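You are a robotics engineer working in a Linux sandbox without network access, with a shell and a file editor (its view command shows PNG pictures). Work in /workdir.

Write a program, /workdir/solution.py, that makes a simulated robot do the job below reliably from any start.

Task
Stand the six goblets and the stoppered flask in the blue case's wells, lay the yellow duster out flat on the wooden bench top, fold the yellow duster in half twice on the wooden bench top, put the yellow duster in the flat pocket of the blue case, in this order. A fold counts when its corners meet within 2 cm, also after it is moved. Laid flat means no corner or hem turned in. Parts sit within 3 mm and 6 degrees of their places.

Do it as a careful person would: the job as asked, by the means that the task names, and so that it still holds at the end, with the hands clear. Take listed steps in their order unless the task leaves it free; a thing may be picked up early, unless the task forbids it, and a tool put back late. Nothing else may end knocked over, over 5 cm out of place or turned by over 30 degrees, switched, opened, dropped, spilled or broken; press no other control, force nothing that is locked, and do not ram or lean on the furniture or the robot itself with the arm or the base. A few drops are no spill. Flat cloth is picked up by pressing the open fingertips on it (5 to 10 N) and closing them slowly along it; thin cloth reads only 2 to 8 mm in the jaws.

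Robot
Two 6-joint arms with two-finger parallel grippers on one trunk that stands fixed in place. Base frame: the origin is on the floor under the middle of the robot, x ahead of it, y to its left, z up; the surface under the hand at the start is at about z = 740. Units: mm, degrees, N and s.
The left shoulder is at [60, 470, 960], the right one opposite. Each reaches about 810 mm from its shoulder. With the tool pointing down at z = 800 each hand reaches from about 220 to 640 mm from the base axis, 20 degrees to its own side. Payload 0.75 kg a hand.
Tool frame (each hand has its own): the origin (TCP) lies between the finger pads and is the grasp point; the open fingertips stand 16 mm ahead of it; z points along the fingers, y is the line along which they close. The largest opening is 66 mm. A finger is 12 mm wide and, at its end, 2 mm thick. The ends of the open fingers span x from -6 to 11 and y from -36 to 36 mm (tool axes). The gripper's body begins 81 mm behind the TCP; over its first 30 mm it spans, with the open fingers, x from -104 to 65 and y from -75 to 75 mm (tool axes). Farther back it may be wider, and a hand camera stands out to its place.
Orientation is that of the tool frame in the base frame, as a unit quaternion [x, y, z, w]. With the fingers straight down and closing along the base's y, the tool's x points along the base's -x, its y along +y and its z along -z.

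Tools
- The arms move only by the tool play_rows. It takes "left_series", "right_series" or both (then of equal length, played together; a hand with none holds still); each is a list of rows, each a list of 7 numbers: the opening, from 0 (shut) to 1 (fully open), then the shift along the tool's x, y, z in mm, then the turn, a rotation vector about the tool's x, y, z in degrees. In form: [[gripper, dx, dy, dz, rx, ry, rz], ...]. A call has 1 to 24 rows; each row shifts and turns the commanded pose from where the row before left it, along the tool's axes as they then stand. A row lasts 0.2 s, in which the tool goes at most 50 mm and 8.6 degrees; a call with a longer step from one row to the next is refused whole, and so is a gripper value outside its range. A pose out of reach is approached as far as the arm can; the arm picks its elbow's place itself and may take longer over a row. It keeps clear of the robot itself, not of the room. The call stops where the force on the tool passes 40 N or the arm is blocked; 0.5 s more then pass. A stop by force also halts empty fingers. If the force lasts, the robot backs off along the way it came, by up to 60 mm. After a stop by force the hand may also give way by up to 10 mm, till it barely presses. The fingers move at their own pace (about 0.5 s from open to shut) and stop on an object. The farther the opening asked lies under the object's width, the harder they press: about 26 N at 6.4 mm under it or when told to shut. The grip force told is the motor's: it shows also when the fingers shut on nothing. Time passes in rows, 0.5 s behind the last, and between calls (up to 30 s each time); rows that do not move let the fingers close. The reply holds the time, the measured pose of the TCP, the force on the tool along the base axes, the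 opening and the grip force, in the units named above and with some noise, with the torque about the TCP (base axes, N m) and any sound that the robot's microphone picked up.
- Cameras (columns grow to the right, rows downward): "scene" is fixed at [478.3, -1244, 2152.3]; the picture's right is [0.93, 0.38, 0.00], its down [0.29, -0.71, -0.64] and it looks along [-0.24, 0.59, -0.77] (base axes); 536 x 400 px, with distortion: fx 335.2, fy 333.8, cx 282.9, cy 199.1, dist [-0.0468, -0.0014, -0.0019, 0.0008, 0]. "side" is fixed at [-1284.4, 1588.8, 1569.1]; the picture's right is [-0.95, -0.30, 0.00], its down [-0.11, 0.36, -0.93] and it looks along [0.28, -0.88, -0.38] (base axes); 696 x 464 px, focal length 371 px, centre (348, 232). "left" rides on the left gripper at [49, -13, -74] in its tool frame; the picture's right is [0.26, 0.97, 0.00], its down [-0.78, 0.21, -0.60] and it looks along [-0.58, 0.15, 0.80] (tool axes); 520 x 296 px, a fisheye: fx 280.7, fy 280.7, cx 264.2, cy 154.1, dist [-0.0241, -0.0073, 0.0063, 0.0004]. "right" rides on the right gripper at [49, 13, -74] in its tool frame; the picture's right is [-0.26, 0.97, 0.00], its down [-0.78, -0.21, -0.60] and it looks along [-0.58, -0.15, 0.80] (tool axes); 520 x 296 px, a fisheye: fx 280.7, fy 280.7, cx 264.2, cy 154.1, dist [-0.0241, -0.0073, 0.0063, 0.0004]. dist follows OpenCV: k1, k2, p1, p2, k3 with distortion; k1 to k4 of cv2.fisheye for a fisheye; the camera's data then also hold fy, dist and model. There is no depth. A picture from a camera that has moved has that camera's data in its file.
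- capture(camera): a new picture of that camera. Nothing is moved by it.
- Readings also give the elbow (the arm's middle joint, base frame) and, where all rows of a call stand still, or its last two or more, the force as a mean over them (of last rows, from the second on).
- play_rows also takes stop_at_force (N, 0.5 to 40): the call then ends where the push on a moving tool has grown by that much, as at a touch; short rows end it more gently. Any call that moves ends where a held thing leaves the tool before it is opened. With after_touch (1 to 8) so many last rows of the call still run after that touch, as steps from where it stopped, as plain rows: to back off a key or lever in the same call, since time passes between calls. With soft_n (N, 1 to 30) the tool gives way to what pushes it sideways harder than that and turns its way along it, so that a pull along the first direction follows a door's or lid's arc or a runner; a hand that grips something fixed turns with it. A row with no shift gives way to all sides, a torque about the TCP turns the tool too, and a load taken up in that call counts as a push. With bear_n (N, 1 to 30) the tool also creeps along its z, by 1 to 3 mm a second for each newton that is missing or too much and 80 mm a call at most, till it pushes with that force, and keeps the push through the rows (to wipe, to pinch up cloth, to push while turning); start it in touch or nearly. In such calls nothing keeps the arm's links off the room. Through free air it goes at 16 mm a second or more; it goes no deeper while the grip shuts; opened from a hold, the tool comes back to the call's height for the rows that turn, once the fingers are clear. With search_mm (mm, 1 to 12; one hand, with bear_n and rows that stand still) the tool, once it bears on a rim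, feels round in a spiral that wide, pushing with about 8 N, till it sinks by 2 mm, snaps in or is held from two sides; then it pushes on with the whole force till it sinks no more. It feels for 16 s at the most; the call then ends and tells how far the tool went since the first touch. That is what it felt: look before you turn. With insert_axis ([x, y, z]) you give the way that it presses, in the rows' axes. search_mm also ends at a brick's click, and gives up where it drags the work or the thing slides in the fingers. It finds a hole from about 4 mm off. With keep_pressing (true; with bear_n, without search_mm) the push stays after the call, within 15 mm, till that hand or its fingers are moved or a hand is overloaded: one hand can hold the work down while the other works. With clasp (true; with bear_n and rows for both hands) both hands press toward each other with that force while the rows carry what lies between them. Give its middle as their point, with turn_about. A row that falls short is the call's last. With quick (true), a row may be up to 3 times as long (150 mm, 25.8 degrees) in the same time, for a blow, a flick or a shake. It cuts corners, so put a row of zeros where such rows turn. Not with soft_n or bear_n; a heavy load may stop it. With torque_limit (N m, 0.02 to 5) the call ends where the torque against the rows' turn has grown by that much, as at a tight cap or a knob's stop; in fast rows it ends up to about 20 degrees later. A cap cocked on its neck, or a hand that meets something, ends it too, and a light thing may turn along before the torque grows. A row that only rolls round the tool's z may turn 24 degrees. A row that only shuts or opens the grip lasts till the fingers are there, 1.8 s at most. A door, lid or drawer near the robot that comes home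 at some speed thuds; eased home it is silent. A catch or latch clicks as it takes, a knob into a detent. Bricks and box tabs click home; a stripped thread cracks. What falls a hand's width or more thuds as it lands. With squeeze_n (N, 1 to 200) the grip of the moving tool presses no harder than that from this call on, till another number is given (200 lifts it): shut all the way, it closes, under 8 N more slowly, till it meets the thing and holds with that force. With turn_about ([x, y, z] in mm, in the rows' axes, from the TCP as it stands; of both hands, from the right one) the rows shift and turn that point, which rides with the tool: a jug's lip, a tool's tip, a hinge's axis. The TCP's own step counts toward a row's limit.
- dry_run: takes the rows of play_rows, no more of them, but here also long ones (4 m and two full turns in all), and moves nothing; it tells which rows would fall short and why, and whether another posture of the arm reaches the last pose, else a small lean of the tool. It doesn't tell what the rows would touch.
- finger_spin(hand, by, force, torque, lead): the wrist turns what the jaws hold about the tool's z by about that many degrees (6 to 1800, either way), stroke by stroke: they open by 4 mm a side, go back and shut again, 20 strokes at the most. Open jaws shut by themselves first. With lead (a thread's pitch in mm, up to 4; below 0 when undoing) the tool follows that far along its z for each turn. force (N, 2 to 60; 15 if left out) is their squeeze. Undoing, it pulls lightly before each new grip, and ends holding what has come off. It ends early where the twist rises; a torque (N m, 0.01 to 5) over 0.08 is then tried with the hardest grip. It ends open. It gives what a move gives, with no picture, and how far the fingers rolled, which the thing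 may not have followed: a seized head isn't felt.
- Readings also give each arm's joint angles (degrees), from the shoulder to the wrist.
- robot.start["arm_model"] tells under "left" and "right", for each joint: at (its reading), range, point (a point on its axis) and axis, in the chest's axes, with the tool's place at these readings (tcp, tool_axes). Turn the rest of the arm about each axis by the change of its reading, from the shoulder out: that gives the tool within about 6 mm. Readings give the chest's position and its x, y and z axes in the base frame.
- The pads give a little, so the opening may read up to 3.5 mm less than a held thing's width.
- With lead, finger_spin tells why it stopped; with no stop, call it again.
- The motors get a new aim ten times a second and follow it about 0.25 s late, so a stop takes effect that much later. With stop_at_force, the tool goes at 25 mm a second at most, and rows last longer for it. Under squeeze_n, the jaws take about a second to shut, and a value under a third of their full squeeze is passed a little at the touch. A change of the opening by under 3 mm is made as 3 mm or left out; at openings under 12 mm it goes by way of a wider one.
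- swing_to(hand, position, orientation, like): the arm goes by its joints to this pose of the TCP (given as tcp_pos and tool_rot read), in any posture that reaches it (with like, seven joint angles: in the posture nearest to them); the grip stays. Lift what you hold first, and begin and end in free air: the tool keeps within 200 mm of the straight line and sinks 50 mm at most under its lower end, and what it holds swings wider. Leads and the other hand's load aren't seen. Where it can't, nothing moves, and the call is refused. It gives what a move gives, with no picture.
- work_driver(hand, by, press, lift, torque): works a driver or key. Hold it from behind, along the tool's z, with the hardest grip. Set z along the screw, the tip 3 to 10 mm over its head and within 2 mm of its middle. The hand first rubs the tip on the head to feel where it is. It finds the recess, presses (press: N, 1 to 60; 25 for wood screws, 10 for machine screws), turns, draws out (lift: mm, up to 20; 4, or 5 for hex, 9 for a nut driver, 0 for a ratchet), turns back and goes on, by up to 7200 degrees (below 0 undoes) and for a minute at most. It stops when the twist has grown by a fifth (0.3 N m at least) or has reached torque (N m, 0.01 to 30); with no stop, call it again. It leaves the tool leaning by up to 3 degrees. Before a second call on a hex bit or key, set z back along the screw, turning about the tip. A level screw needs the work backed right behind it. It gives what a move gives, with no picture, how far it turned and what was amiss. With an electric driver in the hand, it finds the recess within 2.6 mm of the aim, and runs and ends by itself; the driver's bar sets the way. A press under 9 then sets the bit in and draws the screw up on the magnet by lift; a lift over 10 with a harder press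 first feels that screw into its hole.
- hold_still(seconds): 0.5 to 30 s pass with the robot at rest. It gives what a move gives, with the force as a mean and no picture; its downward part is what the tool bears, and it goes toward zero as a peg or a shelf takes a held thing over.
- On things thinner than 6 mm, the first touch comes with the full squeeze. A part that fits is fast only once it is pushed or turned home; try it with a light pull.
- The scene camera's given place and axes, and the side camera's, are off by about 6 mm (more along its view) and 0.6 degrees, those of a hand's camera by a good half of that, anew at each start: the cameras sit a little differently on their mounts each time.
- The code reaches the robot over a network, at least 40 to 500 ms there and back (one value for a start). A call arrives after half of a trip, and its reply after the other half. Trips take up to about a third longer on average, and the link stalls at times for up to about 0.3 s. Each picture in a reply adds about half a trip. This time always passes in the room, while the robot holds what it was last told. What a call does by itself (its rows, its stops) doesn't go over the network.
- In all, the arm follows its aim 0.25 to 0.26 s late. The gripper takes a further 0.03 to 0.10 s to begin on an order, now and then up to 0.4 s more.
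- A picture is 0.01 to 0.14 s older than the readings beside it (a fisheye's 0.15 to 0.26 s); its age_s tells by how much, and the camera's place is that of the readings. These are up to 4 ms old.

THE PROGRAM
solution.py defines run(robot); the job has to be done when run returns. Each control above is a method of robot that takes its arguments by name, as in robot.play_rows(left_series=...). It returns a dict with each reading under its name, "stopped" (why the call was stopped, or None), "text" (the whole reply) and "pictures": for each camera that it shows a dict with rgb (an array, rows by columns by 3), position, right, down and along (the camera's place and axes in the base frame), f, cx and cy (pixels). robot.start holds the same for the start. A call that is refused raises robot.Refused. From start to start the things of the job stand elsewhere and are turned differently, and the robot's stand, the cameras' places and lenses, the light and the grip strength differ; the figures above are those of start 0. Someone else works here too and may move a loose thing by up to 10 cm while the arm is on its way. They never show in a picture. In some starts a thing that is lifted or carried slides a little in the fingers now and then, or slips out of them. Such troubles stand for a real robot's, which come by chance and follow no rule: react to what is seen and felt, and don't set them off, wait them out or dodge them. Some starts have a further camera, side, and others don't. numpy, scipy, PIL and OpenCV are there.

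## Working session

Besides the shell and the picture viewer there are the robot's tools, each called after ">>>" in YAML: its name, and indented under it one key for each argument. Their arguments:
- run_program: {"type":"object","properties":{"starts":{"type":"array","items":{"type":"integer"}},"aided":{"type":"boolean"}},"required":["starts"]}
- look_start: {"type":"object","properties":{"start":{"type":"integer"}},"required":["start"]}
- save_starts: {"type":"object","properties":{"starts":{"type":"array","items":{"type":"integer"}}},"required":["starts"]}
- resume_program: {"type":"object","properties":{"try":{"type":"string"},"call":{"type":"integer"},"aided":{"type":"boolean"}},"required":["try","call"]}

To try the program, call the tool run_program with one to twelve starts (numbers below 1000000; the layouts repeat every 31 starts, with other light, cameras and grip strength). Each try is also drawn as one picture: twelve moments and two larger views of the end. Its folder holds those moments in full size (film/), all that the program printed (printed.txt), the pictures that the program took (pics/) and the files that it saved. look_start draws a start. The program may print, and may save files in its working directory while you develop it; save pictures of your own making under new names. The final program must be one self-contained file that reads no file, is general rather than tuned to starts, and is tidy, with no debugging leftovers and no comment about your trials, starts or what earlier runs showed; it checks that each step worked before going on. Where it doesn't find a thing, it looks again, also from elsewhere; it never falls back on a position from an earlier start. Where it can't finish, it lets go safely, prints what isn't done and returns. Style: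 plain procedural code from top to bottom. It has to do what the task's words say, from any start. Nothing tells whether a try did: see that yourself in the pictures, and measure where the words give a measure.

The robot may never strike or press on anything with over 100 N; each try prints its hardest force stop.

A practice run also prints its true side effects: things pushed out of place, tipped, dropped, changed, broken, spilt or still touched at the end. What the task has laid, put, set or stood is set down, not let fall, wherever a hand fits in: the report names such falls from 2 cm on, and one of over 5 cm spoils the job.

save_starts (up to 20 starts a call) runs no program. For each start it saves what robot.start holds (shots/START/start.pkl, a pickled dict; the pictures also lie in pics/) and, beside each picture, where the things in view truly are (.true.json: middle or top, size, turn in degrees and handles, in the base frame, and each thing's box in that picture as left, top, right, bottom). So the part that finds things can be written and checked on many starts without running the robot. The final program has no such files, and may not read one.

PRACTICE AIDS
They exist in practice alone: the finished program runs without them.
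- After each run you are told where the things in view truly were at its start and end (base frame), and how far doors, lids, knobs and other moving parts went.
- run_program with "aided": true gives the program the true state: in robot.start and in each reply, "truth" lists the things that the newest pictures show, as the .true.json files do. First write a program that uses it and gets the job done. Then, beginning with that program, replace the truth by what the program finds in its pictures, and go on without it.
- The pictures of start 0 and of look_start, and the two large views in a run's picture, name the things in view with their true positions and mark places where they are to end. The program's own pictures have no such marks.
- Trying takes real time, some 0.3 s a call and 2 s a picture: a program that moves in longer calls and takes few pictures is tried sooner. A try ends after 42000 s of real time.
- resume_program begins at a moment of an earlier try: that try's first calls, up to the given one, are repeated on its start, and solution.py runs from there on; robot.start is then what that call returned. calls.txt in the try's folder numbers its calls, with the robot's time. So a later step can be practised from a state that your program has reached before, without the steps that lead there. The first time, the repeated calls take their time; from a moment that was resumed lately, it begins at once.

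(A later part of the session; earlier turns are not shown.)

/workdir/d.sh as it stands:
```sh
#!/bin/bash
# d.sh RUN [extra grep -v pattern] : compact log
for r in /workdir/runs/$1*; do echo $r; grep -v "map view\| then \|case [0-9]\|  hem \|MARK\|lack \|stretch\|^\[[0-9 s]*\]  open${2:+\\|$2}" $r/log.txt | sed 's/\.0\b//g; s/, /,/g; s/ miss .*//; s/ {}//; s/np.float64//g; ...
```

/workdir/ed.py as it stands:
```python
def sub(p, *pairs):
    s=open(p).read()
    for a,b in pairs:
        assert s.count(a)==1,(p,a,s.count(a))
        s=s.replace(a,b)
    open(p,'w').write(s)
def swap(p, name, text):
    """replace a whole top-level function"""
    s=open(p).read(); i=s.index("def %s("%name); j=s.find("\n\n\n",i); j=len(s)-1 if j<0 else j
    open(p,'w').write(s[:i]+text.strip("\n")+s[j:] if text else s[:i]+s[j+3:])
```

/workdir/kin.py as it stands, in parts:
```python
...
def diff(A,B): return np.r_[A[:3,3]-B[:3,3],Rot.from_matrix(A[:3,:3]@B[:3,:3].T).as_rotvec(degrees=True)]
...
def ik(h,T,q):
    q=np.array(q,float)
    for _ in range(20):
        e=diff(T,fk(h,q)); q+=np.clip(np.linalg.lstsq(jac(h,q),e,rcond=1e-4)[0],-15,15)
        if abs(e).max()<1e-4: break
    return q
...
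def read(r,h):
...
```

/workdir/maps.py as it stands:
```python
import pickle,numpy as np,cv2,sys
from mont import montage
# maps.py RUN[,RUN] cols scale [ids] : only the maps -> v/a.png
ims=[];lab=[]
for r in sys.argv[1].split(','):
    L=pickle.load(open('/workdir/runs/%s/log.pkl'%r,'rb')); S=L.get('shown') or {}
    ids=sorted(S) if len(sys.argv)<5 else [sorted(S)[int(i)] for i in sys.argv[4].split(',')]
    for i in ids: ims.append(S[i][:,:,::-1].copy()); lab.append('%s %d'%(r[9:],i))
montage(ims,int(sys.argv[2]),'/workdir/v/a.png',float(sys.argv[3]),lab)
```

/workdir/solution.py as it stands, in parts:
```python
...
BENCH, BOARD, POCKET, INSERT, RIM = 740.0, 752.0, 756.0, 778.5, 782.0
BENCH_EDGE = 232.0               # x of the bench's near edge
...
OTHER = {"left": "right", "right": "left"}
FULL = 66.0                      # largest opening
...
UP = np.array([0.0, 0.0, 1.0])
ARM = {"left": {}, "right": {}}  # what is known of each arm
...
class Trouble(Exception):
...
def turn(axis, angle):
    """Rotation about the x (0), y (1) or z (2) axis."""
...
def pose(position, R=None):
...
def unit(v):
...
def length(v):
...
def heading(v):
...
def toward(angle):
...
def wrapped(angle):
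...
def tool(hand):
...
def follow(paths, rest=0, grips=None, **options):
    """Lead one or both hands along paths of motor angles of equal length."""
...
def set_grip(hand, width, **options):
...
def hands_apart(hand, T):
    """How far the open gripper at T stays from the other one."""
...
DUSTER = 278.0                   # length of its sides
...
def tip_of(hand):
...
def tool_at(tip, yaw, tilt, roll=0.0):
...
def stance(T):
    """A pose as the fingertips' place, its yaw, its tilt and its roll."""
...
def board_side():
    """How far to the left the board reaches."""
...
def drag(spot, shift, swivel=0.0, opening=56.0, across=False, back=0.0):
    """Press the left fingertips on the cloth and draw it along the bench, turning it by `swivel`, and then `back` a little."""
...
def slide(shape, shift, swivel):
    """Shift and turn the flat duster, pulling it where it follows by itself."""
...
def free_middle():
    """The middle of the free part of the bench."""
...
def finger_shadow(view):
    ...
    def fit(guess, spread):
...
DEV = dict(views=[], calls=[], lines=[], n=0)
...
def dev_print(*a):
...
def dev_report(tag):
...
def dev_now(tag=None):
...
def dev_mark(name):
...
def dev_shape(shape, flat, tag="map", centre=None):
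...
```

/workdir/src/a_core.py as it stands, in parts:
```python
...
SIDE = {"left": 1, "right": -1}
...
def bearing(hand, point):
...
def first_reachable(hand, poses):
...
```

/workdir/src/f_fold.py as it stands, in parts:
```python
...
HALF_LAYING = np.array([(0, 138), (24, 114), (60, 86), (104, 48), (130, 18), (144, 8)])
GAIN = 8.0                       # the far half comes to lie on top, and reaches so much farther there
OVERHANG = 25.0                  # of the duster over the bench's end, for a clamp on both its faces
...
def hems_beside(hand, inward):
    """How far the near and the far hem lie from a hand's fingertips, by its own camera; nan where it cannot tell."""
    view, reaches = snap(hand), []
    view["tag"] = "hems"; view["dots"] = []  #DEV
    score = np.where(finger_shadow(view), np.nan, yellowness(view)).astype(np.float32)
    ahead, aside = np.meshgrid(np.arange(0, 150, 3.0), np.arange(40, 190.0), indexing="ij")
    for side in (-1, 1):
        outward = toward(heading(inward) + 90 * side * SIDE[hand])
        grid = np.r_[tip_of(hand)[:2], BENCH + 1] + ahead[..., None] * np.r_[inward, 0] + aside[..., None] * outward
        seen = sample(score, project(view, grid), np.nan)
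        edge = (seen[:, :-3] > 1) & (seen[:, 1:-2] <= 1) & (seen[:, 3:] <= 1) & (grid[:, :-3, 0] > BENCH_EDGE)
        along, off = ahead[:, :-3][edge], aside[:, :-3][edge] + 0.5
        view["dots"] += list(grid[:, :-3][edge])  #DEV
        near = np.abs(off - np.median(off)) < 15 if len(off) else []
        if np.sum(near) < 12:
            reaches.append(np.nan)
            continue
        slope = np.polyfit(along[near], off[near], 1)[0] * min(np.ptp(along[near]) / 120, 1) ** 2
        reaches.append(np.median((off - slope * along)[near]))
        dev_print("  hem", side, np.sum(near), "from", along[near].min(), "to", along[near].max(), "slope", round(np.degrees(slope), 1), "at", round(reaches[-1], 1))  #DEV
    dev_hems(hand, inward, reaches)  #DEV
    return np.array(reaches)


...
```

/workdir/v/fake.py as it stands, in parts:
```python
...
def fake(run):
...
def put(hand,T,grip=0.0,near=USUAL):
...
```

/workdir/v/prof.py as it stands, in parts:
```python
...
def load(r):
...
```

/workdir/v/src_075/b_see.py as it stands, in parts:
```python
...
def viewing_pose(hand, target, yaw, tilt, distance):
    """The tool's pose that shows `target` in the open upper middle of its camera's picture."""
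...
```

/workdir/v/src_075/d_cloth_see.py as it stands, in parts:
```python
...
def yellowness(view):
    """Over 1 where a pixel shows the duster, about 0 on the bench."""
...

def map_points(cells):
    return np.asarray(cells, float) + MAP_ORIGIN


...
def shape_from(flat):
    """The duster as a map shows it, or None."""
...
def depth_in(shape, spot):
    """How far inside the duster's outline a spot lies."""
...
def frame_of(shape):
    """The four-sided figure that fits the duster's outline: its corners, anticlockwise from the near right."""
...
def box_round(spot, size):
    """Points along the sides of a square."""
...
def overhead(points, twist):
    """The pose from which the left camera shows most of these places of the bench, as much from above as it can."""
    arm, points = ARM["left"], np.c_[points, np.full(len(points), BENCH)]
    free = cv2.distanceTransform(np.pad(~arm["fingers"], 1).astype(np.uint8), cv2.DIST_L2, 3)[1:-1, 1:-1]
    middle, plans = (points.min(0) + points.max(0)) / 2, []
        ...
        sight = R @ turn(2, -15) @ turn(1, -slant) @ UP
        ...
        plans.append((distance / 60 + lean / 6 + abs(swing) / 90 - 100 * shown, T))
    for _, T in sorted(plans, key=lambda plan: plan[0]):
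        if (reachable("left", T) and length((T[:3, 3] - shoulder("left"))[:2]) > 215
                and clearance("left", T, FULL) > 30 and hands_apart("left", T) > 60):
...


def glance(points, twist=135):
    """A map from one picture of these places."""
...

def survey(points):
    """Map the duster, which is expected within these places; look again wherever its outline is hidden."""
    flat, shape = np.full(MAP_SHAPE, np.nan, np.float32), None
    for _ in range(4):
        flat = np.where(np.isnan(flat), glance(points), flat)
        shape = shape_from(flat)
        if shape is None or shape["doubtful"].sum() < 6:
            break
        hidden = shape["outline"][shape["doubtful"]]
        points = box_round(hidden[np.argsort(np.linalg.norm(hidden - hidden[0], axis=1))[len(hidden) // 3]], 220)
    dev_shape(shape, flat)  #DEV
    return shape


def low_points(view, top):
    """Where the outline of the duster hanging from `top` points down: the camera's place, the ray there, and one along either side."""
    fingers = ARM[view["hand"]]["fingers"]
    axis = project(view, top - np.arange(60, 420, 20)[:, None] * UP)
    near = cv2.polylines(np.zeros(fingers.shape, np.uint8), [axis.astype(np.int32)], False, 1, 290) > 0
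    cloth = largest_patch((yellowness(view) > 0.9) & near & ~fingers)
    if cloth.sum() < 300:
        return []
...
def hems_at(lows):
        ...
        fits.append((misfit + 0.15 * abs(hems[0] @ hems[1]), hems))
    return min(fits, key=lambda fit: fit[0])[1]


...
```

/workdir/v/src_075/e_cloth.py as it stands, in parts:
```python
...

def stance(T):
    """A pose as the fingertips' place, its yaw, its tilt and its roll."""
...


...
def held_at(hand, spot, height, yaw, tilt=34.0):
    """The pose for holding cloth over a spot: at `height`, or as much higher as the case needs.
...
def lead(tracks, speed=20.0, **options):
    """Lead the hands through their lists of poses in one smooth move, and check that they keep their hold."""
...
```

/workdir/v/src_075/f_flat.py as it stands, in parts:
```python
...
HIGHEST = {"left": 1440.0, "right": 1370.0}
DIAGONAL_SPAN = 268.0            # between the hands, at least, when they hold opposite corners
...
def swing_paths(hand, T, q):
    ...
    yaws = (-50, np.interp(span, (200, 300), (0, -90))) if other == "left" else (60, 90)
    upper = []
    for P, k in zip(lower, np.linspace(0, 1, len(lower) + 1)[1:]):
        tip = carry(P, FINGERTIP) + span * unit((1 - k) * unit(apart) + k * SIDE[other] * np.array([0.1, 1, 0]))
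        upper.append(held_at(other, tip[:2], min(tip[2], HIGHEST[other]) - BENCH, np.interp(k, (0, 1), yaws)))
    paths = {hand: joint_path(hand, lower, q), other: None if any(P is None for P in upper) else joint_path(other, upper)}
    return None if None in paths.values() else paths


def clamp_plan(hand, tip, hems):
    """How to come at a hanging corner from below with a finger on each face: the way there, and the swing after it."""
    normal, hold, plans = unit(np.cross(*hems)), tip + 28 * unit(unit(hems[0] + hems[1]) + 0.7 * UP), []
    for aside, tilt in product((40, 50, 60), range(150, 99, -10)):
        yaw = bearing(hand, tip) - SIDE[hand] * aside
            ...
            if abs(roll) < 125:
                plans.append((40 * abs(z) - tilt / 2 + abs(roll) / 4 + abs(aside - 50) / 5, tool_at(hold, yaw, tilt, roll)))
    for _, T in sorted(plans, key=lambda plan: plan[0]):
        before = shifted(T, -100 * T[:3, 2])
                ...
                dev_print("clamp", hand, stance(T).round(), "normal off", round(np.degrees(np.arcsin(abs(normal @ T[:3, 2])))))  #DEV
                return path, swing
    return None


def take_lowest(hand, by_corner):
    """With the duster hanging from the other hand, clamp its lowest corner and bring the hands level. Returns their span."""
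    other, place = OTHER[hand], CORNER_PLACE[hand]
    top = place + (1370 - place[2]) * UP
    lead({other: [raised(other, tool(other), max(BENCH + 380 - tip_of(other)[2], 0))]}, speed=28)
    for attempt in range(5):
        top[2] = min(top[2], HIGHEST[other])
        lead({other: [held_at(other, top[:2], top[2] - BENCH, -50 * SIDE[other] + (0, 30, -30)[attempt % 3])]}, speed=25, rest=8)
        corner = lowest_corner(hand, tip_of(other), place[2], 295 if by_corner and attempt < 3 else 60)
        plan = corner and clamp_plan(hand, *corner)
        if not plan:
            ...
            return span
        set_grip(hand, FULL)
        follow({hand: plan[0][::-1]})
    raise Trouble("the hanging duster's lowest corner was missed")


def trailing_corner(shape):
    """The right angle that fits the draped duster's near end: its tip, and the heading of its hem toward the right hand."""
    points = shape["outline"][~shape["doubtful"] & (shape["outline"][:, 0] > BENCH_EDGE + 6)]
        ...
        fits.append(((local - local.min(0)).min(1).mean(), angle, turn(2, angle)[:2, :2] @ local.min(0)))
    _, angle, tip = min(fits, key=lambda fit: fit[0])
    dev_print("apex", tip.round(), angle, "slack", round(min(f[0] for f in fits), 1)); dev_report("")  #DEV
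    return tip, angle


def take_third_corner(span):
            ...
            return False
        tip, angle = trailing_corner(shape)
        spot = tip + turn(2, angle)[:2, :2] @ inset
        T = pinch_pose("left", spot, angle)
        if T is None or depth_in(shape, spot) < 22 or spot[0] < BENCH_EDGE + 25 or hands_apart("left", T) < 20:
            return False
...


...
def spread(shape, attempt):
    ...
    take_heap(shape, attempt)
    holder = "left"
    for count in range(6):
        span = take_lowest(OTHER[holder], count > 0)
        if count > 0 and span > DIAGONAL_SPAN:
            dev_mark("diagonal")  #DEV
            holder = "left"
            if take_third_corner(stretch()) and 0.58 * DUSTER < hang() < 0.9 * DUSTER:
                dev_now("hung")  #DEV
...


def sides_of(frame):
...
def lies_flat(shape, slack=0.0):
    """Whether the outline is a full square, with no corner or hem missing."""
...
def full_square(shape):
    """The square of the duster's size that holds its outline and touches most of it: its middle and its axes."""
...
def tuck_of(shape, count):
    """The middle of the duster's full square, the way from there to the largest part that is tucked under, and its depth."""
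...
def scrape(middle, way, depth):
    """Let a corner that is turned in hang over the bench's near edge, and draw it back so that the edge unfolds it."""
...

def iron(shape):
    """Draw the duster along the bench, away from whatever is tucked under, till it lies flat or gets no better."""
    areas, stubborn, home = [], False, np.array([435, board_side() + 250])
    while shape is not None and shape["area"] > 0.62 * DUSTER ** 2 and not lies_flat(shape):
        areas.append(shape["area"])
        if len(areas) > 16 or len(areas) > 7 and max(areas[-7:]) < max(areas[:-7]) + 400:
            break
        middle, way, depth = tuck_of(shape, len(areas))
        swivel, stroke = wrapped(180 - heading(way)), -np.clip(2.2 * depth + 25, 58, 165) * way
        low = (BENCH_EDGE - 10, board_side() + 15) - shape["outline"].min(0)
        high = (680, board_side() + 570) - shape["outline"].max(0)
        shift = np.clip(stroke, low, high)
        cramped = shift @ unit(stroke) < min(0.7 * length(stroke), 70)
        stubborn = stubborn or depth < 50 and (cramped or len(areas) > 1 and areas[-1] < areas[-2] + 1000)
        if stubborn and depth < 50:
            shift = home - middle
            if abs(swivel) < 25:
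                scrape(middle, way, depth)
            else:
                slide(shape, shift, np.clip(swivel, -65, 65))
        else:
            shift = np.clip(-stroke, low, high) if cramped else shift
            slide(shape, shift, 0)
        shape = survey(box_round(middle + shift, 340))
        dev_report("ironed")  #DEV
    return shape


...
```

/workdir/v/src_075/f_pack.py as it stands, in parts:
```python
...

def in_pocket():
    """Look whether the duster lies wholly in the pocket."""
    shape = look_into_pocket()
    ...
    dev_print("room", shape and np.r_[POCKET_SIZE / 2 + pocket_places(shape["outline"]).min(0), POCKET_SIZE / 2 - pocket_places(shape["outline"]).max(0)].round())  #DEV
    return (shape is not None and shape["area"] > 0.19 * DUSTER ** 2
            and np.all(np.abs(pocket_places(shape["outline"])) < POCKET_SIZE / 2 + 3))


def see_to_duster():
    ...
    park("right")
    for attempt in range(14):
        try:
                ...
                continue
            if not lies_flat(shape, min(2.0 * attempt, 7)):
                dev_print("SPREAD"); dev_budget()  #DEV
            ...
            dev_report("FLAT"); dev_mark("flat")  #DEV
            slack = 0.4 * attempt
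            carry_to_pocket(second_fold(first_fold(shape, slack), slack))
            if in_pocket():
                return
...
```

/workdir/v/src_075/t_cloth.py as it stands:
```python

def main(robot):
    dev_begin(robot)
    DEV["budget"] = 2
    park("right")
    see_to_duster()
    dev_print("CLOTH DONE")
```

```bash
cd /workdir; grep -h -A6 "\] apex" runs/06[1-9]*/log.txt runs/07*/log.txt | grep "apex\|span" | sed 's/.*apex.*slack/slack/; s/.*span \([0-9]*\).*/span \1/' | tr '\n' ' '; echo; awk '/SET DONE/,0' runs/075_start20/log.txt | grep "hung\|lack\|drag\|ironed\|map view" | sed 's/\.0//g; s/, /,/g; s/ miss .*//; s/ {}//; s/,74[12]\]/]/g' | cut -c1-130 | head -34; python3 maps.py 075_start20 5 0.6 2,3,4,5,6,7,8,9,10,11
```

```text
slack 5.1 span 168 span 185 slack 1.2 span 199 span 206 slack 1.1 span 185 span 200 slack 1.0 span 176 span 188 slack 1.5 span 172 span 182 slack 1.5 span 187 span 193 slack 6.5 span 175 span 187 slack 1.6 span 190 span 192 slack 1.2 span 181 slack 1.3 span 157 slack 20.0 span 117 slack 10.9 span 125 
[203 336s] map view 63 n 5 area 19242 open 0.24
[261 448s] apex [290. 298.] -69 slack 6.5
[273 472s] hung open 0.13 top 1091 corners [[360,67,859],[330,78,1067],[306,321,1091],[351,330,825]] sides [210,245,270,265,348,35
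[283 495s] map view 76 n 2 area 72705 open 0.95
[283 495s] lack 20 at [136. -97.]
[286 504s] drag [407. 300.] [134. -14.] -65
[292 512s] map view 78 n 2 area 74025 open 0.95
[292 512s] ironed open 0.95 top 752 corners [[438,65],[247,255],[441,443,743],[625,254]] sides [269,270,263,265,377,378]
[292 512s] lack 13 at [  0. 197.]
[295 522s] drag [446. 383.] [-131.  -23.] 65
[301 532s] map view 79 n 1 area 67504 open 0.87
[301 532s] ironed open 0.87 top 757 corners [[476,98],[222,200],[269,392,748],[538,365]] sides [273,197,271,274,360,356]
[301 532s] lack 38 at [-101.  168.]
[304 541s] drag [491. 308.] [-30.  98.] 54
[309 548s] map view 80 n 1 area 72923 open 0.93
[309 548s] ironed open 0.93 top 755 corners [[524,181],[249,172],[234,413,748],[501,453]] sides [275,241,271,274,372,378]
[309 548s] lack 23 at [-148.  129.]
[312 558s] drag [465. 209.] [95. 65.] 38
[320 570s] map view 82 n 2 area 72905 open 0.94
[320 570s] ironed open 0.94 top 760 corners [[624,280],[398,124],[249,351,748],[488,483]] sides [275,271,273,245,382,370]
[320 570s] lack 24 at [ 38. 193.]
[323 580s] drag [382. 234.] [ 88. -19.] 65
[329 590s] map view 84 n 2 area 63936 open 0.82
[329 590s] ironed open 0.82 top 769 corners [[645,304],[546,185,747],[299,216,747],[419,463]] sides [155,248,275,276,357,306]
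[329 590s] lack 73 at [  51. -190.]
[332 598s] drag [441. 394.] [-37. 161.] 0
[341 618s] map view 86 n 2 area 76208 open 0.98
[341 618s] ironed open 0.98 top 751 corners [[616,445],[458,230],[240,383,747],[396,608]] sides [267,267,274,274,381,383]
[341 618s] lack 10 at [156.  61.]
[344 627s] drag [417. 308.] [114. -68.] 65
[348 634s] map view 87 n 1 area 72150 open 0.92
[348 634s] ironed open 0.92 top 763 corners [[599,472],[619,247],[363,178,747],[328,449]] sides [226,265,273,272,376,354]
[348 634s] lack 32 at [ 157. -118.]
[351 644s] drag [406. 224.] [-98.  91.] -65
```

View /workdir/v/a.png

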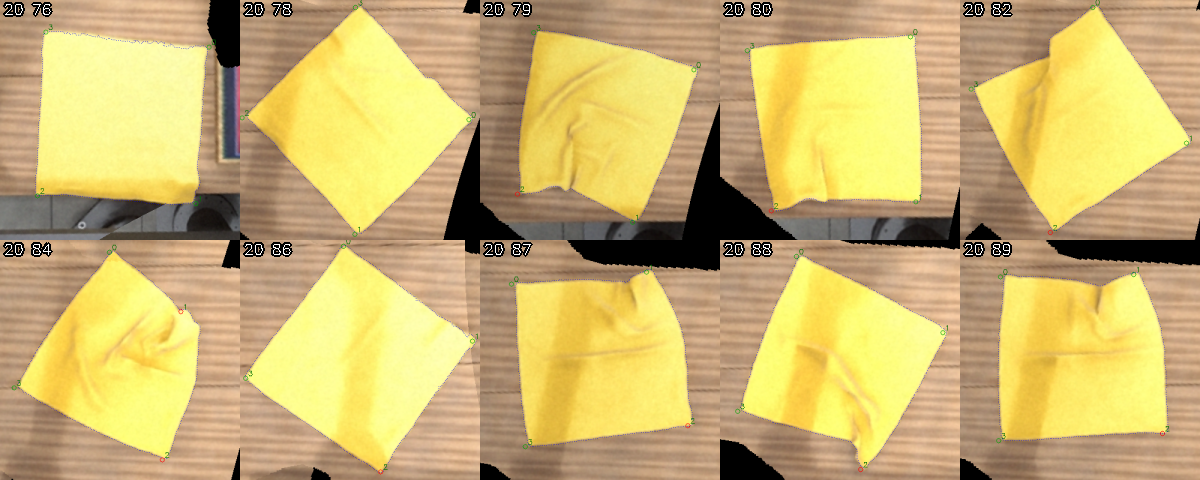

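```bash
cd /workdir; python3 v/hm.py 3 1.0 075_start20:75,76,77,78,85,86; python3 - <<'E'
import pickle,cv2,numpy as np,glob
# clip level and wood colour for each camera of each saved start
for k in range(0,40):
    s=pickle.load(open('/workdir/shots/%d/start.pkl'%k,'rb')); o=[]
    for h in ('left','right'):
        im=cv2.blur(s['pictures'][h]['rgb'],(3,3)).reshape(-1,3); o.append(np.percentile(im,99.9,axis=0).astype(int).tolist())
    print(k,str(o).replace(' ',''),end='; ')
E
```

```text
0 [[247,246,249],[255,254,252]]; 1 [[255,255,255],[226,224,224]]; 2 [[255,255,255],[239,239,240]]; 3 [[255,255,255],[255,255,255]]; 4 [[247,251,255],[255,255,255]]; 5 [[245,245,243],[255,255,255]]; 6 [[245,244,222],[255,255,255]]; 7 [[255,255,255],[255,255,255]]; 8 [[255,255,255],[255,255,255]]; 9 [[253,255,255],[255,255,255]]; 10 [[255,255,255],[252,253,254]]; 11 [[248,247,249],[255,255,255]]; 12 [[244,244,246],[255,255,255]]; 13 [[255,255,254],[255,255,255]]; 14 [[248,249,249],[255,255,255]]; 15 [[255,255,255],[255,255,255]]; 16 [[255,255,255],[255,255,255]]; 17 [[255,255,255],[255,255,255]]; 18 [[217,255,255],[255,246,236]]; 19 [[255,255,255],[243,237,234]]; 20 [[255,255,255],[241,242,239]]; 21 [[248,249,247],[238,248,254]]; 22 [[255,255,255],[255,247,241]]; 23 [[247,251,251],[250,251,254]]; 24 [[247,246,246],[242,240,236]]; 25 [[242,240,245],[223,224,224]]; 26 [[242,240,239],[255,255,255]]; 27 [[255,255,255],[255,255,255]]; 28 [[255,255,255],[255,255,255]]; 29 [[255,255,255],[255,255,255]]; 30 [[255,255,255],[241,238,240]]; 31 [[255,254,254],[246,248,247]]; 32 [[247,248,251],[255,255,255]]; 33 [[251,255,254],[255,255,255]]; 34 [[252,253,254],[255,255,255]]; 35 [[255,255,255],[255,255,255]]; 36 [[255,255,255],[255,255,255]]; 37 [[216,215,219],[255,255,255]]; 38 [[255,255,249],[245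,246,249]]; 39 [[252,246,245],[255,255,249]]; 
```

View /workdir/v/a.png

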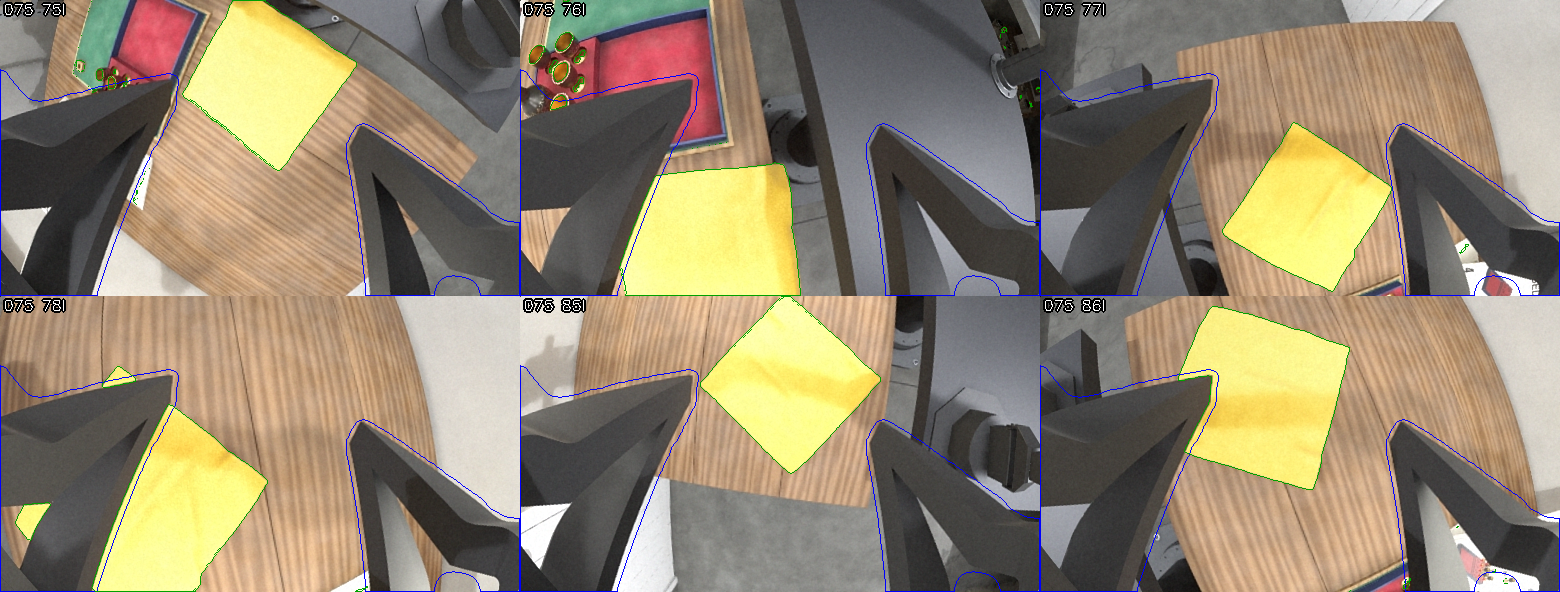

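```bash
cd /workdir; python3 - <<'E'
from ed import sub, swap
sub("src/d_cloth_see.py", ('''def map_points(cells):''', '''def yellowness_on_bench(view):
    """As yellowness, but also where glare makes the duster pale."""
    r, g, b = np.moveaxis(cv2.GaussianBlur(view["image"], (0, 0), 0.7), -1, 0)
    pale = np.clip(1 + (1.035 - r / (g + 1)) / 0.05, 0, 2) * (g > 200) * (r > 0.95 * g) * (b < 0.9 * g)
    return np.maximum(yellowness(view), pale).astype(np.float32)


def map_points(cells):'''),
('np.nan, yellowness(view)).astype(np.float32)\n    flat', 'np.nan, yellowness_on_bench(view))\n    flat'))
swap("src/d_cloth_see.py", "survey", '''def survey(points):
    """Map the duster, which is expected within these places; from one picture if that can show all of its outline."""
    maps = []
    for count in range(4):
        maps.append(glance(points))
        maps.sort(key=lambda flat: -np.sum(flat > 1))
        flat, shape = maps[0], shape_from(maps[-1] if count == 0 else maps[0])
        for other in maps[1:] if shape is not None and shape["doubtful"].sum() > 5 else ():
            flat = np.where(np.isnan(flat), other, flat)
            shape = shape_from(flat)
        if shape is None or shape["doubtful"].sum() < 6:
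            break
        hidden = shape["outline"][shape["doubtful"]]
        if count == 0:
            points = shape["outline"] + (25 + 25 * shape["doubtful"][:, None]) * unit(shape["outline"] - shape["middle"])
            points = points[::20]
        else:
            points = box_round(hidden[np.argsort(np.linalg.norm(hidden - hidden[0], axis=1))[len(hidden) // 3]], 220)
    dev_shape(shape, flat)  #DEV
    return shape
''')
sub("src/d_cloth_see.py", ("shape_from(maps[-1] if count == 0 else maps[0])", "shape_from(maps[0])"))
sub("src/f_fold.py", ('''    score = np.where(finger_shadow(view), np.nan, yellowness(view)).astype(np.float32)
    ahead, aside = np.meshgrid(np.arange(0, 150, 3.0), np.arange(40, 190.0), indexing="ij")
''', '''    score, (r, g, _) = yellowness_on_bench(view), np.moveaxis(cv2.blur(view["image"], (3, 3)), -1, 0)
    score[(r < 85) | (score < 1) & (r < 1.1 * g)] = np.nan       # neither cloth nor wood
    ahead, aside = np.meshgrid(np.arange(-6, 150, 3.0), np.arange(50, 190.0), indexing="ij")
'''), ('''        edge = (seen[:, :-3] > 1) & (seen[:, 1:-2] <= 1) & (seen[:, 3:] <= 1) & (grid[:, :-3, 0] > BENCH_EDGE)
        along, off = ahead[:, :-3][edge], aside[:, :-3][edge] + 0.5
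        view["dots"] += list(grid[:, :-3][edge])  #DEV
''', '''        edge = (seen[:, :-6] > 1) & (seen[:, 3:-3] < 1) & (seen[:, 6:] < 1) & (grid[:, :-6, 0] > BENCH_EDGE)
        along, off = ahead[edge.any(1), 0], (aside[:, :-6] * edge).max(1)[edge.any(1)] + 0.5
        view["dots"] += list(np.r_[tip_of(hand)[:2], BENCH + 1] + along[:, None] * np.r_[inward, 0] + off[:, None] * outward)  #DEV
'''), ("if np.sum(near) < 12:", "if np.sum(near) < 8:"), ("GAIN = 8.0 ", "GAIN = 6.5 "))
swap("src/f_flat.py", "scrape", '''def scrape(shape, way, depth):
    """Let a corner that is turned in hang over the bench's near edge, and draw it back so that the edge unfolds it."""
    home = np.array([435, board_side() + 250])
    middle, axes = full_square(shape)
    for _ in range(4):
        swivel = np.clip(wrapped(180 - heading(way)), -60, 60)
        if abs(swivel) < 25:
            break
        slide(shape, home - middle, swivel)
        shape = survey(box_round(home, 340))
        if shape is None:
            return
        before, (middle, axes) = heading(axes[:, 0]), full_square(shape)
        way = turn(2, swivel + wrapped(4 * (heading(axes[:, 0]) - before - swivel)) / 4)[:2, :2] @ way
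    out = np.clip(2 * depth + 52, 70, 135)
    spot, edge = middle + (DUSTER / np.sqrt(2) - out - 28) * way, np.array([BENCH_EDGE + 28, home[1]])
    if drag(spot, edge - spot, wrapped(180 - heading(way)), opening=44, back=30):
        dev_now("over the edge")  #DEV
        drag(edge + (290 - out, 0), np.array([out - 10, 0]))
''')
swap("src/f_flat.py", "iron", '''def iron(shape):
    """Draw the duster along the bench, away from whatever is tucked under, till it lies flat or gets no better."""
    areas, pulls = [], []
    while shape is not None and shape["area"] > 0.62 * DUSTER ** 2 and not lies_flat(shape, min(0.4 * len(areas), 2)):
        areas.append(shape["area"])
        if len(areas) > 14 or len(areas) > 7 and max(areas[-7:]) < max(areas[:-7]) + 400:
            break
        middle, way, depth = tuck_of(shape, len(areas))
        if depth < 50 and sum(way @ pulled > 0.75 and areas[-1] < area + 1000 for pulled, area in pulls) > 1:
            scrape(shape, way, depth)
            pulls, middle = [], free_middle()
        else:
            stroke = -np.clip(2.2 * depth + 25, 70, 165) * way
            low = (BENCH_EDGE - 10, board_side() + 15) - shape["outline"].min(0)
            high = (680, board_side() + 570) - shape["outline"].max(0)
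            shift = np.clip(stroke, low, high)
            if shift @ unit(stroke) < min(0.7 * length(stroke), 70):       # too near the bench's edge or the board
                shift = np.clip(-1.2 * stroke, low, high)
            pulls.append((way, areas[-1]))
            slide(shape, shift, 0)
            middle = middle + shift
        shape = survey(box_round(middle, 340))
        dev_report("ironed")  #DEV
    return shape
''')
sub("src/f_flat.py", ('''    holder = "left"
    for count in range(6):
        span = take_lowest(OTHER[holder], count > 0)
        if count > 0 and span > DIAGONAL_SPAN:
            dev_mark("diagonal")  #DEV
            holder = "left"
''', '''    holder, ready = "left", 1
    for count in range(8):
        span = take_lowest(OTHER[holder], count > 0)
        if count >= ready and span > DIAGONAL_SPAN:
            dev_mark("diagonal")  #DEV
            holder, ready = "left", count + 2
'''),
('''    """The right angle that fits the draped duster's near end: its tip, and the heading of its hem toward the right hand."""''',
 '''    """The right angle that fits the draped duster's near end: misfit, heading of its hem toward the right hand, and tip."""'''),
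('''    _, angle, tip = min(fits, key=lambda fit: fit[0])
    dev_print("apex", tip.round(), angle, "slack", round(min(f[0] for f in fits), 1)); dev_report("")  #DEV
    return tip, angle
''', '''    return min(fits, key=lambda fit: fit[0])
'''),
('''        tip, angle = trailing_corner(shape)
''', '''        misfit, angle, tip = trailing_corner(shape)
        dev_print("apex", tip.round(), angle, "slack", round(misfit, 1)); dev_report("")  #DEV
'''),
("if T is None or depth_in(shape, spot) < 22 or spot[0] < BENCH_EDGE + 25 or hands_apart(\"left\", T) < 20:",
 "if misfit > 9 or T is None or depth_in(shape, spot) < 22 or spot[0] < BENCH_EDGE + 25 or hands_apart(\"left\", T) < 20:"),
("def clamp_plan(hand, tip, hems):", "def clamp_plan(hand, tip, hems, missed):"),
("product((40, 50, 60), range(150, 99, -10))", "product((40, 50, 60, -30, -45), range(150, 99, -10))"),
('''                plans.append((40 * abs(z) - tilt / 2 + abs(roll) / 4 + abs(aside - 50) / 5, tool_at(hold, yaw, tilt, roll)))
''', '''                cost = 40 * abs(z) - tilt / 2 + abs(roll) / 4 + min(abs(aside - 50) / 5, 12) + 20 * missed.count(aside > 0)
                cost -= 100 * (aside < 0) * DEV.get("other side", 0)  #DEV
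                plans.append((cost, aside > 0, tool_at(hold, yaw, tilt, roll)))
'''),
("    for _, T in sorted(plans, key=lambda plan: plan[0]):\n        before", "    for _, side, T in sorted(plans, key=lambda plan: plan[0]):\n        before"),
("                return path, swing\n", "                return path, swing, side\n"),
("    top = place + (1370 - place[2]) * UP\n", "    top, missed = place + (1370 - place[2]) * UP, []\n"),
("clamp_plan(hand, *corner)", "clamp_plan(hand, *corner, missed)"),
("        set_grip(hand, FULL)\n        follow({hand: plan[0][::-1]})\n", "        set_grip(hand, FULL)\n        follow({hand: plan[0][::-1]})\n        missed.append(plan[2])\n"),
('''with a finger on each face: the way there, and the swing after it."""''', '''with a finger on each face, rather not from a side that missed.

    Returns the way there, the swing after it and the side."""'''))
sub("src/f_pack.py", ('''    return (shape is not None and shape["area"] > 0.19 * DUSTER ** 2
''', '''    return (shape is not None and shape["area"] > 0.19 * DUSTER ** 2 and sides_of(frame_of(shape)).max() < DUSTER / 2 + 17 + slack
'''), ("def in_pocket():", "def in_pocket(slack):"), ("if in_pocket():", "if in_pocket(slack):"),
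("Look whether the duster lies wholly in the pocket.", "Look whether the duster lies wholly in the pocket, with its layers still on one another."),
("range(14)", "range(20)"), ("min(2.0 * attempt, 7)", "min(2 + 0.4 * attempt, 6)"), ("slack = 0.4 * attempt", "slack = 0.3 * attempt"))
E
./build.sh t_cloth; python3 names.py solution.py
cat > v/t_hem.py <<'E'
import sys,pickle,cv2,numpy as np
sys.path.insert(0,'/workdir')
import solution as S
for run in sys.argv[1:]:
    L=pickle.load(open('/workdir/runs/%s/log.pkl'%run,'rb'))
    for h in S.ARM: S.ARM[h].update(L['arm'][h])
    for v in L['views']:
        if v.get('tag')!='hems': continue
        v['image']=v['rgb'].astype(np.float32); h=v['hand']; S.ARM[h]['q']=v['q']
        S.snap=lambda hand:v; S.dev_hems=lambda *a:None; S.DEV['lines'].clear()
        r=S.hems_beside(h,S.toward(S.stance(S.tool(h))[3])[:2])
        print(run[:3],v['id'],h,r.round(1),[l.split('hem')[1] for l in S.DEV['lines']])
E
python3 v/t_hem.py 077_start22 078_start20 | cut -c1-170
python3 - <<'E'
import sys; sys.path.insert(0,'v')
from fake import *
E
sed -n 1,30p v/fake.py
```

```text
unused: ['JOB', 'gripper_body']
twice: {'run'}
077 2 right [139.6 137.7] [' -1 24 from 18.0 to 87.0 slope -1.2 at 139.6', ' 1 30 from -6.0 to 81.0 slope 1.7 at 137.7']
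077 3 left [137.5 133.7] [' -1 23 from 0.0 to 66.0 slope 0.0 at 137.5', ' 1 20 from -6.0 to 51.0 slope 1.2 at 133.7']
077 4 left [92.3 92.4] [' -1 30 from 0.0 to 87.0 slope -1.0 at 92.3', ' 1 23 from -6.0 to 60.0 slope 0.6 at 92.4']
077 5 right [92.8 95.2] [' -1 32 from 9.0 to 102.0 slope -1.4 at 92.8', ' 1 31 from -6.0 to 84.0 slope 0.3 at 95.2']
077 9 right [148.  130.2] [' -1 24 from 9.0 to 78.0 slope -1.4 at 148.0', ' 1 24 from -6.0 to 63.0 slope 0.6 at 130.2']
077 10 left [137.1 134.2] [' -1 26 from -6.0 to 69.0 slope 0.5 at 137.1', ' 1 21 from -6.0 to 147.0 slope 1.1 at 134.2']
077 11 left [91.7 95.5] [' -1 31 from -6.0 to 84.0 slope -0.2 at 91.7', ' 1 21 from -6.0 to 54.0 slope 0.3 at 95.5']
077 12 right [92.5 96.9] [' -1 29 from 0.0 to 84.0 slope -1.4 at 92.5', ' 1 27 from -6.0 to 72.0 slope 1.2 at 96.9']
078 3 right [142.  142.4] [' -1 21 from 36.0 to 108.0 slope -1.3 at 142.0', ' 1 11 from 3.0 to 114.0 slope 1.7 at 142.4']
078 4 left [ 73.5 143. ] [' -1 18 from 81.0 to 147.0 slope 4.4 at 73.5', ' 1 19 from -6.0 to 51.0 slope 0.6 at 143.0']
078 5 left [96.9 97.6] [' -1 32 from -6.0 to 90.0 slope 0.6 at 96.9', ' 1 22 from -6.0 to 57.0 slope -0.1 at 97.6']
078 6 right [ 86.1 118.8] [' -1 32 from 6.0 to 123.0 slope -1.4 at 86.1', ' 1 22 from -6.0 to 117.0 slope -2.8 at 118.8']
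078 9 right [142.9 141.4] [' -1 27 from 33.0 to 138.0 slope 2.5 at 142.9', ' 1 14 from 3.0 to 111.0 slope -2.0 at 141.4']
078 10 left [ 81.8 146.4] [' -1 16 from 75.0 to 147.0 slope 1.3 at 81.8', ' 1 18 from -6.0 to 54.0 slope 0.2 at 146.4']
078 11 left [91.4 95.3] [' -1 34 from -6.0 to 96.0 slope 1.1 at 91.4', ' 1 23 from -6.0 to 60.0 slope 0.4 at 95.3']
078 12 right [ 86.1 120.2] [' -1 34 from 9.0 to 135.0 slope 1.3 at 86.1', ' 1 15 from 6.0 to 81.0 slope -3.5 at 120.2']
from t1 import *
class Fake:
    class Refused(Exception): pass
    def __init__(s): s.T={h:chain(h,ARM[h]["q"])[0] for h in ARM}; s.q={h:ARM[h]["q"].copy() for h in ARM}; s.w={h:ARM[h]["width"] for h in ARM}; s.least=999; s.rows=0
    def reply(s):
        r=dict(stopped=None,text="")
        for h in ARM:
            q=s.q[h]; r[h+"_tcp_pos"]=s.T[h][:3,3]; r[h+"_tool_rot"]=Rotation.from_matrix(s.T[h][:3,:3]).as_quat()
            r[h+"_joint angles"]=[q[0],q[1],0,*q[2:]]; r[h+"_grip_width"]=s.w[h]; r[h+"_torque"]=r[h+"_contact_force"]=np.zeros(3)
        return r
    def play_rows(s,**k):
        for i in range(max(len(k.get(h+"_series",[])) for h in ARM)):
            if i%2: s.apart=min(getattr(s,'apart',999),cdist(*[carry(true_tool(h,s.q[h]),np.vstack([finger_points(s.w[h]),BODY[h]])[::3]) for h in ARM]).min())
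            for h,row in [(h,k[h+"_series"][i]) for h in ARM if h+"_series" in k]:
                s.T[h]=s.T[h]@pose(row[1:4],spin(row[4:])); q=joints_for(h,s.T[h],s.q[h]); s.rows+=1
                if q is None: print("  out of reach",h,s.T[h][:3,3].round()); continue
                if np.abs(q-s.q[h]).max()>40: print("  jump",h,s.q[h].round(),q.round())
                s.q[h]=q; s.w[h]=max(row[0]*66,2); s.least=min(s.least,clearance(h,true_tool(h,q),s.w[h]))
        return s.reply()
    def swing_to(s,hand,position,orientation,like):
        s.T[hand]=pose(position,Rotation.from_quat(orientation).as_matrix()); s.q[hand]=joints_for(hand,s.T[hand],s.q[hand]); return s.reply()
    def capture(s,**k): return {}
def fake(run):
    d=setup(run); S.dev_mark=S.dev_report=lambda *a:None; S.dev_now=lambda *a:np.zeros((4,3))
    for h in ARM: ARM[h]["lag"]*=0; ARM[h]["command"]=chain(h,ARM[h]["q"])[0]
    WORLD["robot"]=f=Fake(); WORLD["bench end"]=carry(WORLD["board"],[-45,727,0])[1]
    WORLD["rods"] = [(carry(WORLD["case"], (x, y, POCKET)), carry(WORLD["case"], (x, y, 885 if radius > 20 else 830)), radius + 3) for x, y, radius in WELLS]
    return f
def put(hand,T,grip=0.0,near=USUAL):
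    f=WORLD["robot"]; q=true_joints(hand,T,near); ARM[hand].update(q=q,command=chain(hand,q)[0],grip=grip,width=max(grip,2)); f.T[hand]=chain(hand,q)[0]; f.q[hand]=q; f.w[hand]=max(grip,2)
```

```bash
cd /workdir; python3 - <<'E'
from ed import sub, swap
sub("src/f_fold.py", ("near = np.abs(off - np.median(off)) < 15 if len(off) else []", "near = np.abs(off - np.percentile((aside * (seen > 1)).max(1), 90)) < 12"))
E
./build.sh t_cloth; python3 v/t_hem.py 078_start20 | cut -c1-170
cat > v/t_side.py <<'E'
import sys; sys.path.insert(0,'/workdir/v')
from fake import *
f=fake('075_start22'); S.DEV["other side"]=1
for hand,tip,top in (("left",(356,100,1055),(359,34,1369)),("left",(392,131,1041),(380,70,1370)),("left",(380,70,1000),(380,70,1330)),("right",(374,135,1077),(380,80,1370)),("right",(340,84,1110),(380,80,1400))):
  for ang in (0,45,90,135):
    other=OTHER[hand]; tip=np.array(tip,float)
    put(other,held_at(other,top[:2],top[2]-BENCH,-50*SIDE[other]))
    poses=[viewing_pose(hand,tip+30*UP-lower*UP,bearing(hand,top)+SIDE[hand]*-50,tilt,280) for lower in (0,30,60,120) for tilt in sorted(range(24,79,3),key=lambda t:abs(t-54))]
    put(hand,first_reachable(hand,poses),66.)
    u=toward(ang); hems=[unit(UP+u*0.8),unit(UP-u*0.8)]; S.DEV['lines'].clear()
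    p=clamp_plan(hand,tip,hems,[])
    if p:
        f.apart=999; follow({hand:p[0]}); follow(p[1])
        print(hand,ang,S.DEV['lines'][-1][7:],p[2],'q',p[0][-1].round(),'min q4',round(min(q[4] for q in p[1][hand])),'step',np.abs(np.diff(p[1][hand],axis=0)).max().round(),'apart',round(f.apart))
    else: print(hand,ang,None)
E
python3 v/t_side.py 2>&1 | cut -c1-190
```

```text
078 3 right [142.  142.7] [' -1 21 from 36.0 to 108.0 slope -1.3 at 142.0', ' 1 10 from 3.0 to 111.0 slope -0.6 at 142.7']
078 4 left [128.2 143. ] [' -1 22 from -6.0 to 60.0 slope -0.7 at 128.2', ' 1 19 from -6.0 to 51.0 slope 0.6 at 143.0']
078 5 left [96.9 97.6] [' -1 32 from -6.0 to 90.0 slope 0.6 at 96.9', ' 1 22 from -6.0 to 57.0 slope -0.1 at 97.6']
078 6 right [ 86.1 118.8] [' -1 32 from 6.0 to 123.0 slope -1.4 at 86.1', ' 1 22 from -6.0 to 117.0 slope -2.8 at 118.8']
078 9 right [142.9 141.4] [' -1 27 from 33.0 to 138.0 slope 2.5 at 142.9', ' 1 14 from 3.0 to 111.0 slope -2.0 at 141.4']
078 10 left [132.6 146.4] [' -1 24 from -6.0 to 63.0 slope -0.2 at 132.6', ' 1 18 from -6.0 to 54.0 slope 0.2 at 146.4']
078 11 left [91.4 95.3] [' -1 34 from -6.0 to 96.0 slope 1.1 at 91.4', ' 1 23 from -6.0 to 60.0 slope 0.4 at 95.3']
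078 12 right [ 86.1 120.2] [' -1 34 from 9.0 to 135.0 slope 1.3 at 86.1', ' 1 15 from 6.0 to 81.0 slope -3.5 at 120.2']
left 0 clamp left [ 356.  100. 1083. -111.  120.  -52.] normal off 54 True q [ 28.  28. 107. 115. 107. -82.] min q4 82 step 5.0 apart 137
left 45 clamp left [ 356.  100. 1083. -111.  120.  -12.] normal off 20 True q [  28.   28.  108.  115.  107. -121.] min q4 82 step 5.0 apart 138
left 90 clamp left [ 356.  100. 1083.  -91.  120.    1.] normal off 1 True q [  31.   20.  123.  130.   98. -149.] min q4 70 step 7.0 apart 138
left 135 clamp left [ 356.  100. 1083.  -91.  110.   20.] normal off 43 True q [  29.   14.  124.  123.   88. -163.] min q4 68 step 7.0 apart 137
left 0 clamp left [ 392.  131. 1069. -106.  120.  -61.] normal off 57 True q [ 22.  31. 107. 115. 108. -75.] min q4 82 step 5.0 apart 151
left 45 clamp left [ 392.  131. 1069. -106.  120.  -16.] normal off 25 True q [  22.   30.  108.  114.  108. -120.] min q4 82 step 5.0 apart 151
left 90 clamp left [ 392.  131. 1069.  -96.  120.    3.] normal off 5 True q [  23.   26.  116.  121.  103. -146.] min q4 77 step 6.0 apart 151
left 135 clamp left [ 392.  131. 1069.  -86.  110.   16.] normal off 38 True q [  23.   16.  124.  123.   89. -162.] min q4 69 step 6.0 apart 150
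left 0 clamp left [ 380.   70. 1028. -111.  120.  -52.] normal off 54 True q [ 30.  41.  97. 116. 106. -84.] min q4 78 step 6.0 apart 146
left 45 clamp left [ 380.   70. 1028. -111.  120.  -12.] normal off 20 True q [  30.   40.   98.  116.  107. -124.] min q4 78 step 6.0 apart 146
left 90 clamp left [ 380.   70. 1028.  -91.  120.    1.] normal off 1 True q [  33.   33.  114.  131.  100. -153.] min q4 67 step 7.0 apart 146
left 135 clamp left [ 380.   70. 1028.  -91.  100.   10.] normal off 45 True q [  30.   21.  117.  117.   79. -154.] min q4 63 step 6.0 apart 144
right 0 clamp right [ 374.  135. 1105.  103.  140.   74.] normal off 39 True q [ 53.  65.  42. 153.  79. -59.] min q4 47 step 9.0 apart 147
right 45 clamp right [ 374.  135. 1105.  103.  110.  -28.] normal off 52 True q [  49.   45.   63.  126.   65. -151.] min q4 48 step 7.0 apart 148
right 90 clamp right [ 374.  135. 1105.  103.  140.  -10.] normal off 8 True q [  54.   64.   45.  153.   81. -143.] min q4 46 step 9.0 apart 150
right 135 clamp right [ 374.  135. 1105.  113.  130.   15.] normal off 17 True q [  50.   64.   39.  139.   78. -103.] min q4 52 step 7.0 apart 148
right 0 clamp right [ 340.   84. 1138.  113.  150.   64.] normal off 27 True q [ 54.  57.  56. 157.  96. -64.] min q4 51 step 9.0 apart 149
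right 45 clamp right [ 340.   84. 1138.  113.  150.  115.] normal off 28 True q [ 55.  58.  56. 157.  95. -13.] min q4 51 step 9.0 apart 149
right 90 clamp right [ 340.   84. 1138.  103.  150.  -11.] normal off 7 True q [  56.   52.   66.  161.   96. -151.] min q4 47 step 9.0 apart 149
right 135 clamp right [ 340.   84. 1138.  123.  150.   10.] normal off 6 True q [  53.   61.   49.  155.   97. -107.] min q4 55 step 8.0 apart 149
```

```bash
cd /workdir; python3 - <<'E'
from ed import sub, swap
import re
old=open('v/src_075/f_flat.py').read()
get=lambda name: re.search(r'^def %s\(.*?(?=^\n\n(?:def |#|[A-Z]))'%name, old, re.S|re.M).group(0)
swap("src/f_flat.py","clamp_plan",get("clamp_plan"))
swap("src/f_flat.py","take_lowest",get("take_lowest"))
sub("src/f_flat.py", ('''        lead({other: [held_at(other, top[:2], top[2] - BENCH, -50 * SIDE[other] + (0, 30, -30)[attempt % 3])]}, speed=25, rest=8)
''', '''        twist = (0, 30, -30)[attempt % 3]
        T = held_at(other, top[:2], top[2] - BENCH, -50 * SIDE[other] + twist)
        lead({other: [rolled(T, 2 * twist if other == "right" else 0)]}, speed=25, rest=8)
'''), ('''    upper = []
''', '''    roll, upper = stance(tool(other))[5] if other == "right" else 0, []
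'''), ('''        upper.append(held_at(other, tip[:2], min(tip[2], HIGHEST[other]) - BENCH, np.interp(k, (0, 1), yaws)))
''', '''        held = held_at(other, tip[:2], min(tip[2], HIGHEST[other]) - BENCH, np.interp(k, (0, 1), yaws))
        upper.append(rolled(held, (1 - k) * roll))
'''))
sub("src/e_cloth.py", ('''def stance(T):''', '''def rolled(T, angle):
    return None if T is None else T @ pose((0, 0, 0), turn(2, angle))


def stance(T):'''))
E
sed -i 's/DEV\["budget"\] = 2/DEV["budget"] = 3/' src/t_cloth.py; ./build.sh t_full; python3 names.py solution.py
```

```text
unused: ['gripper_body']
twice: {'run'}
```

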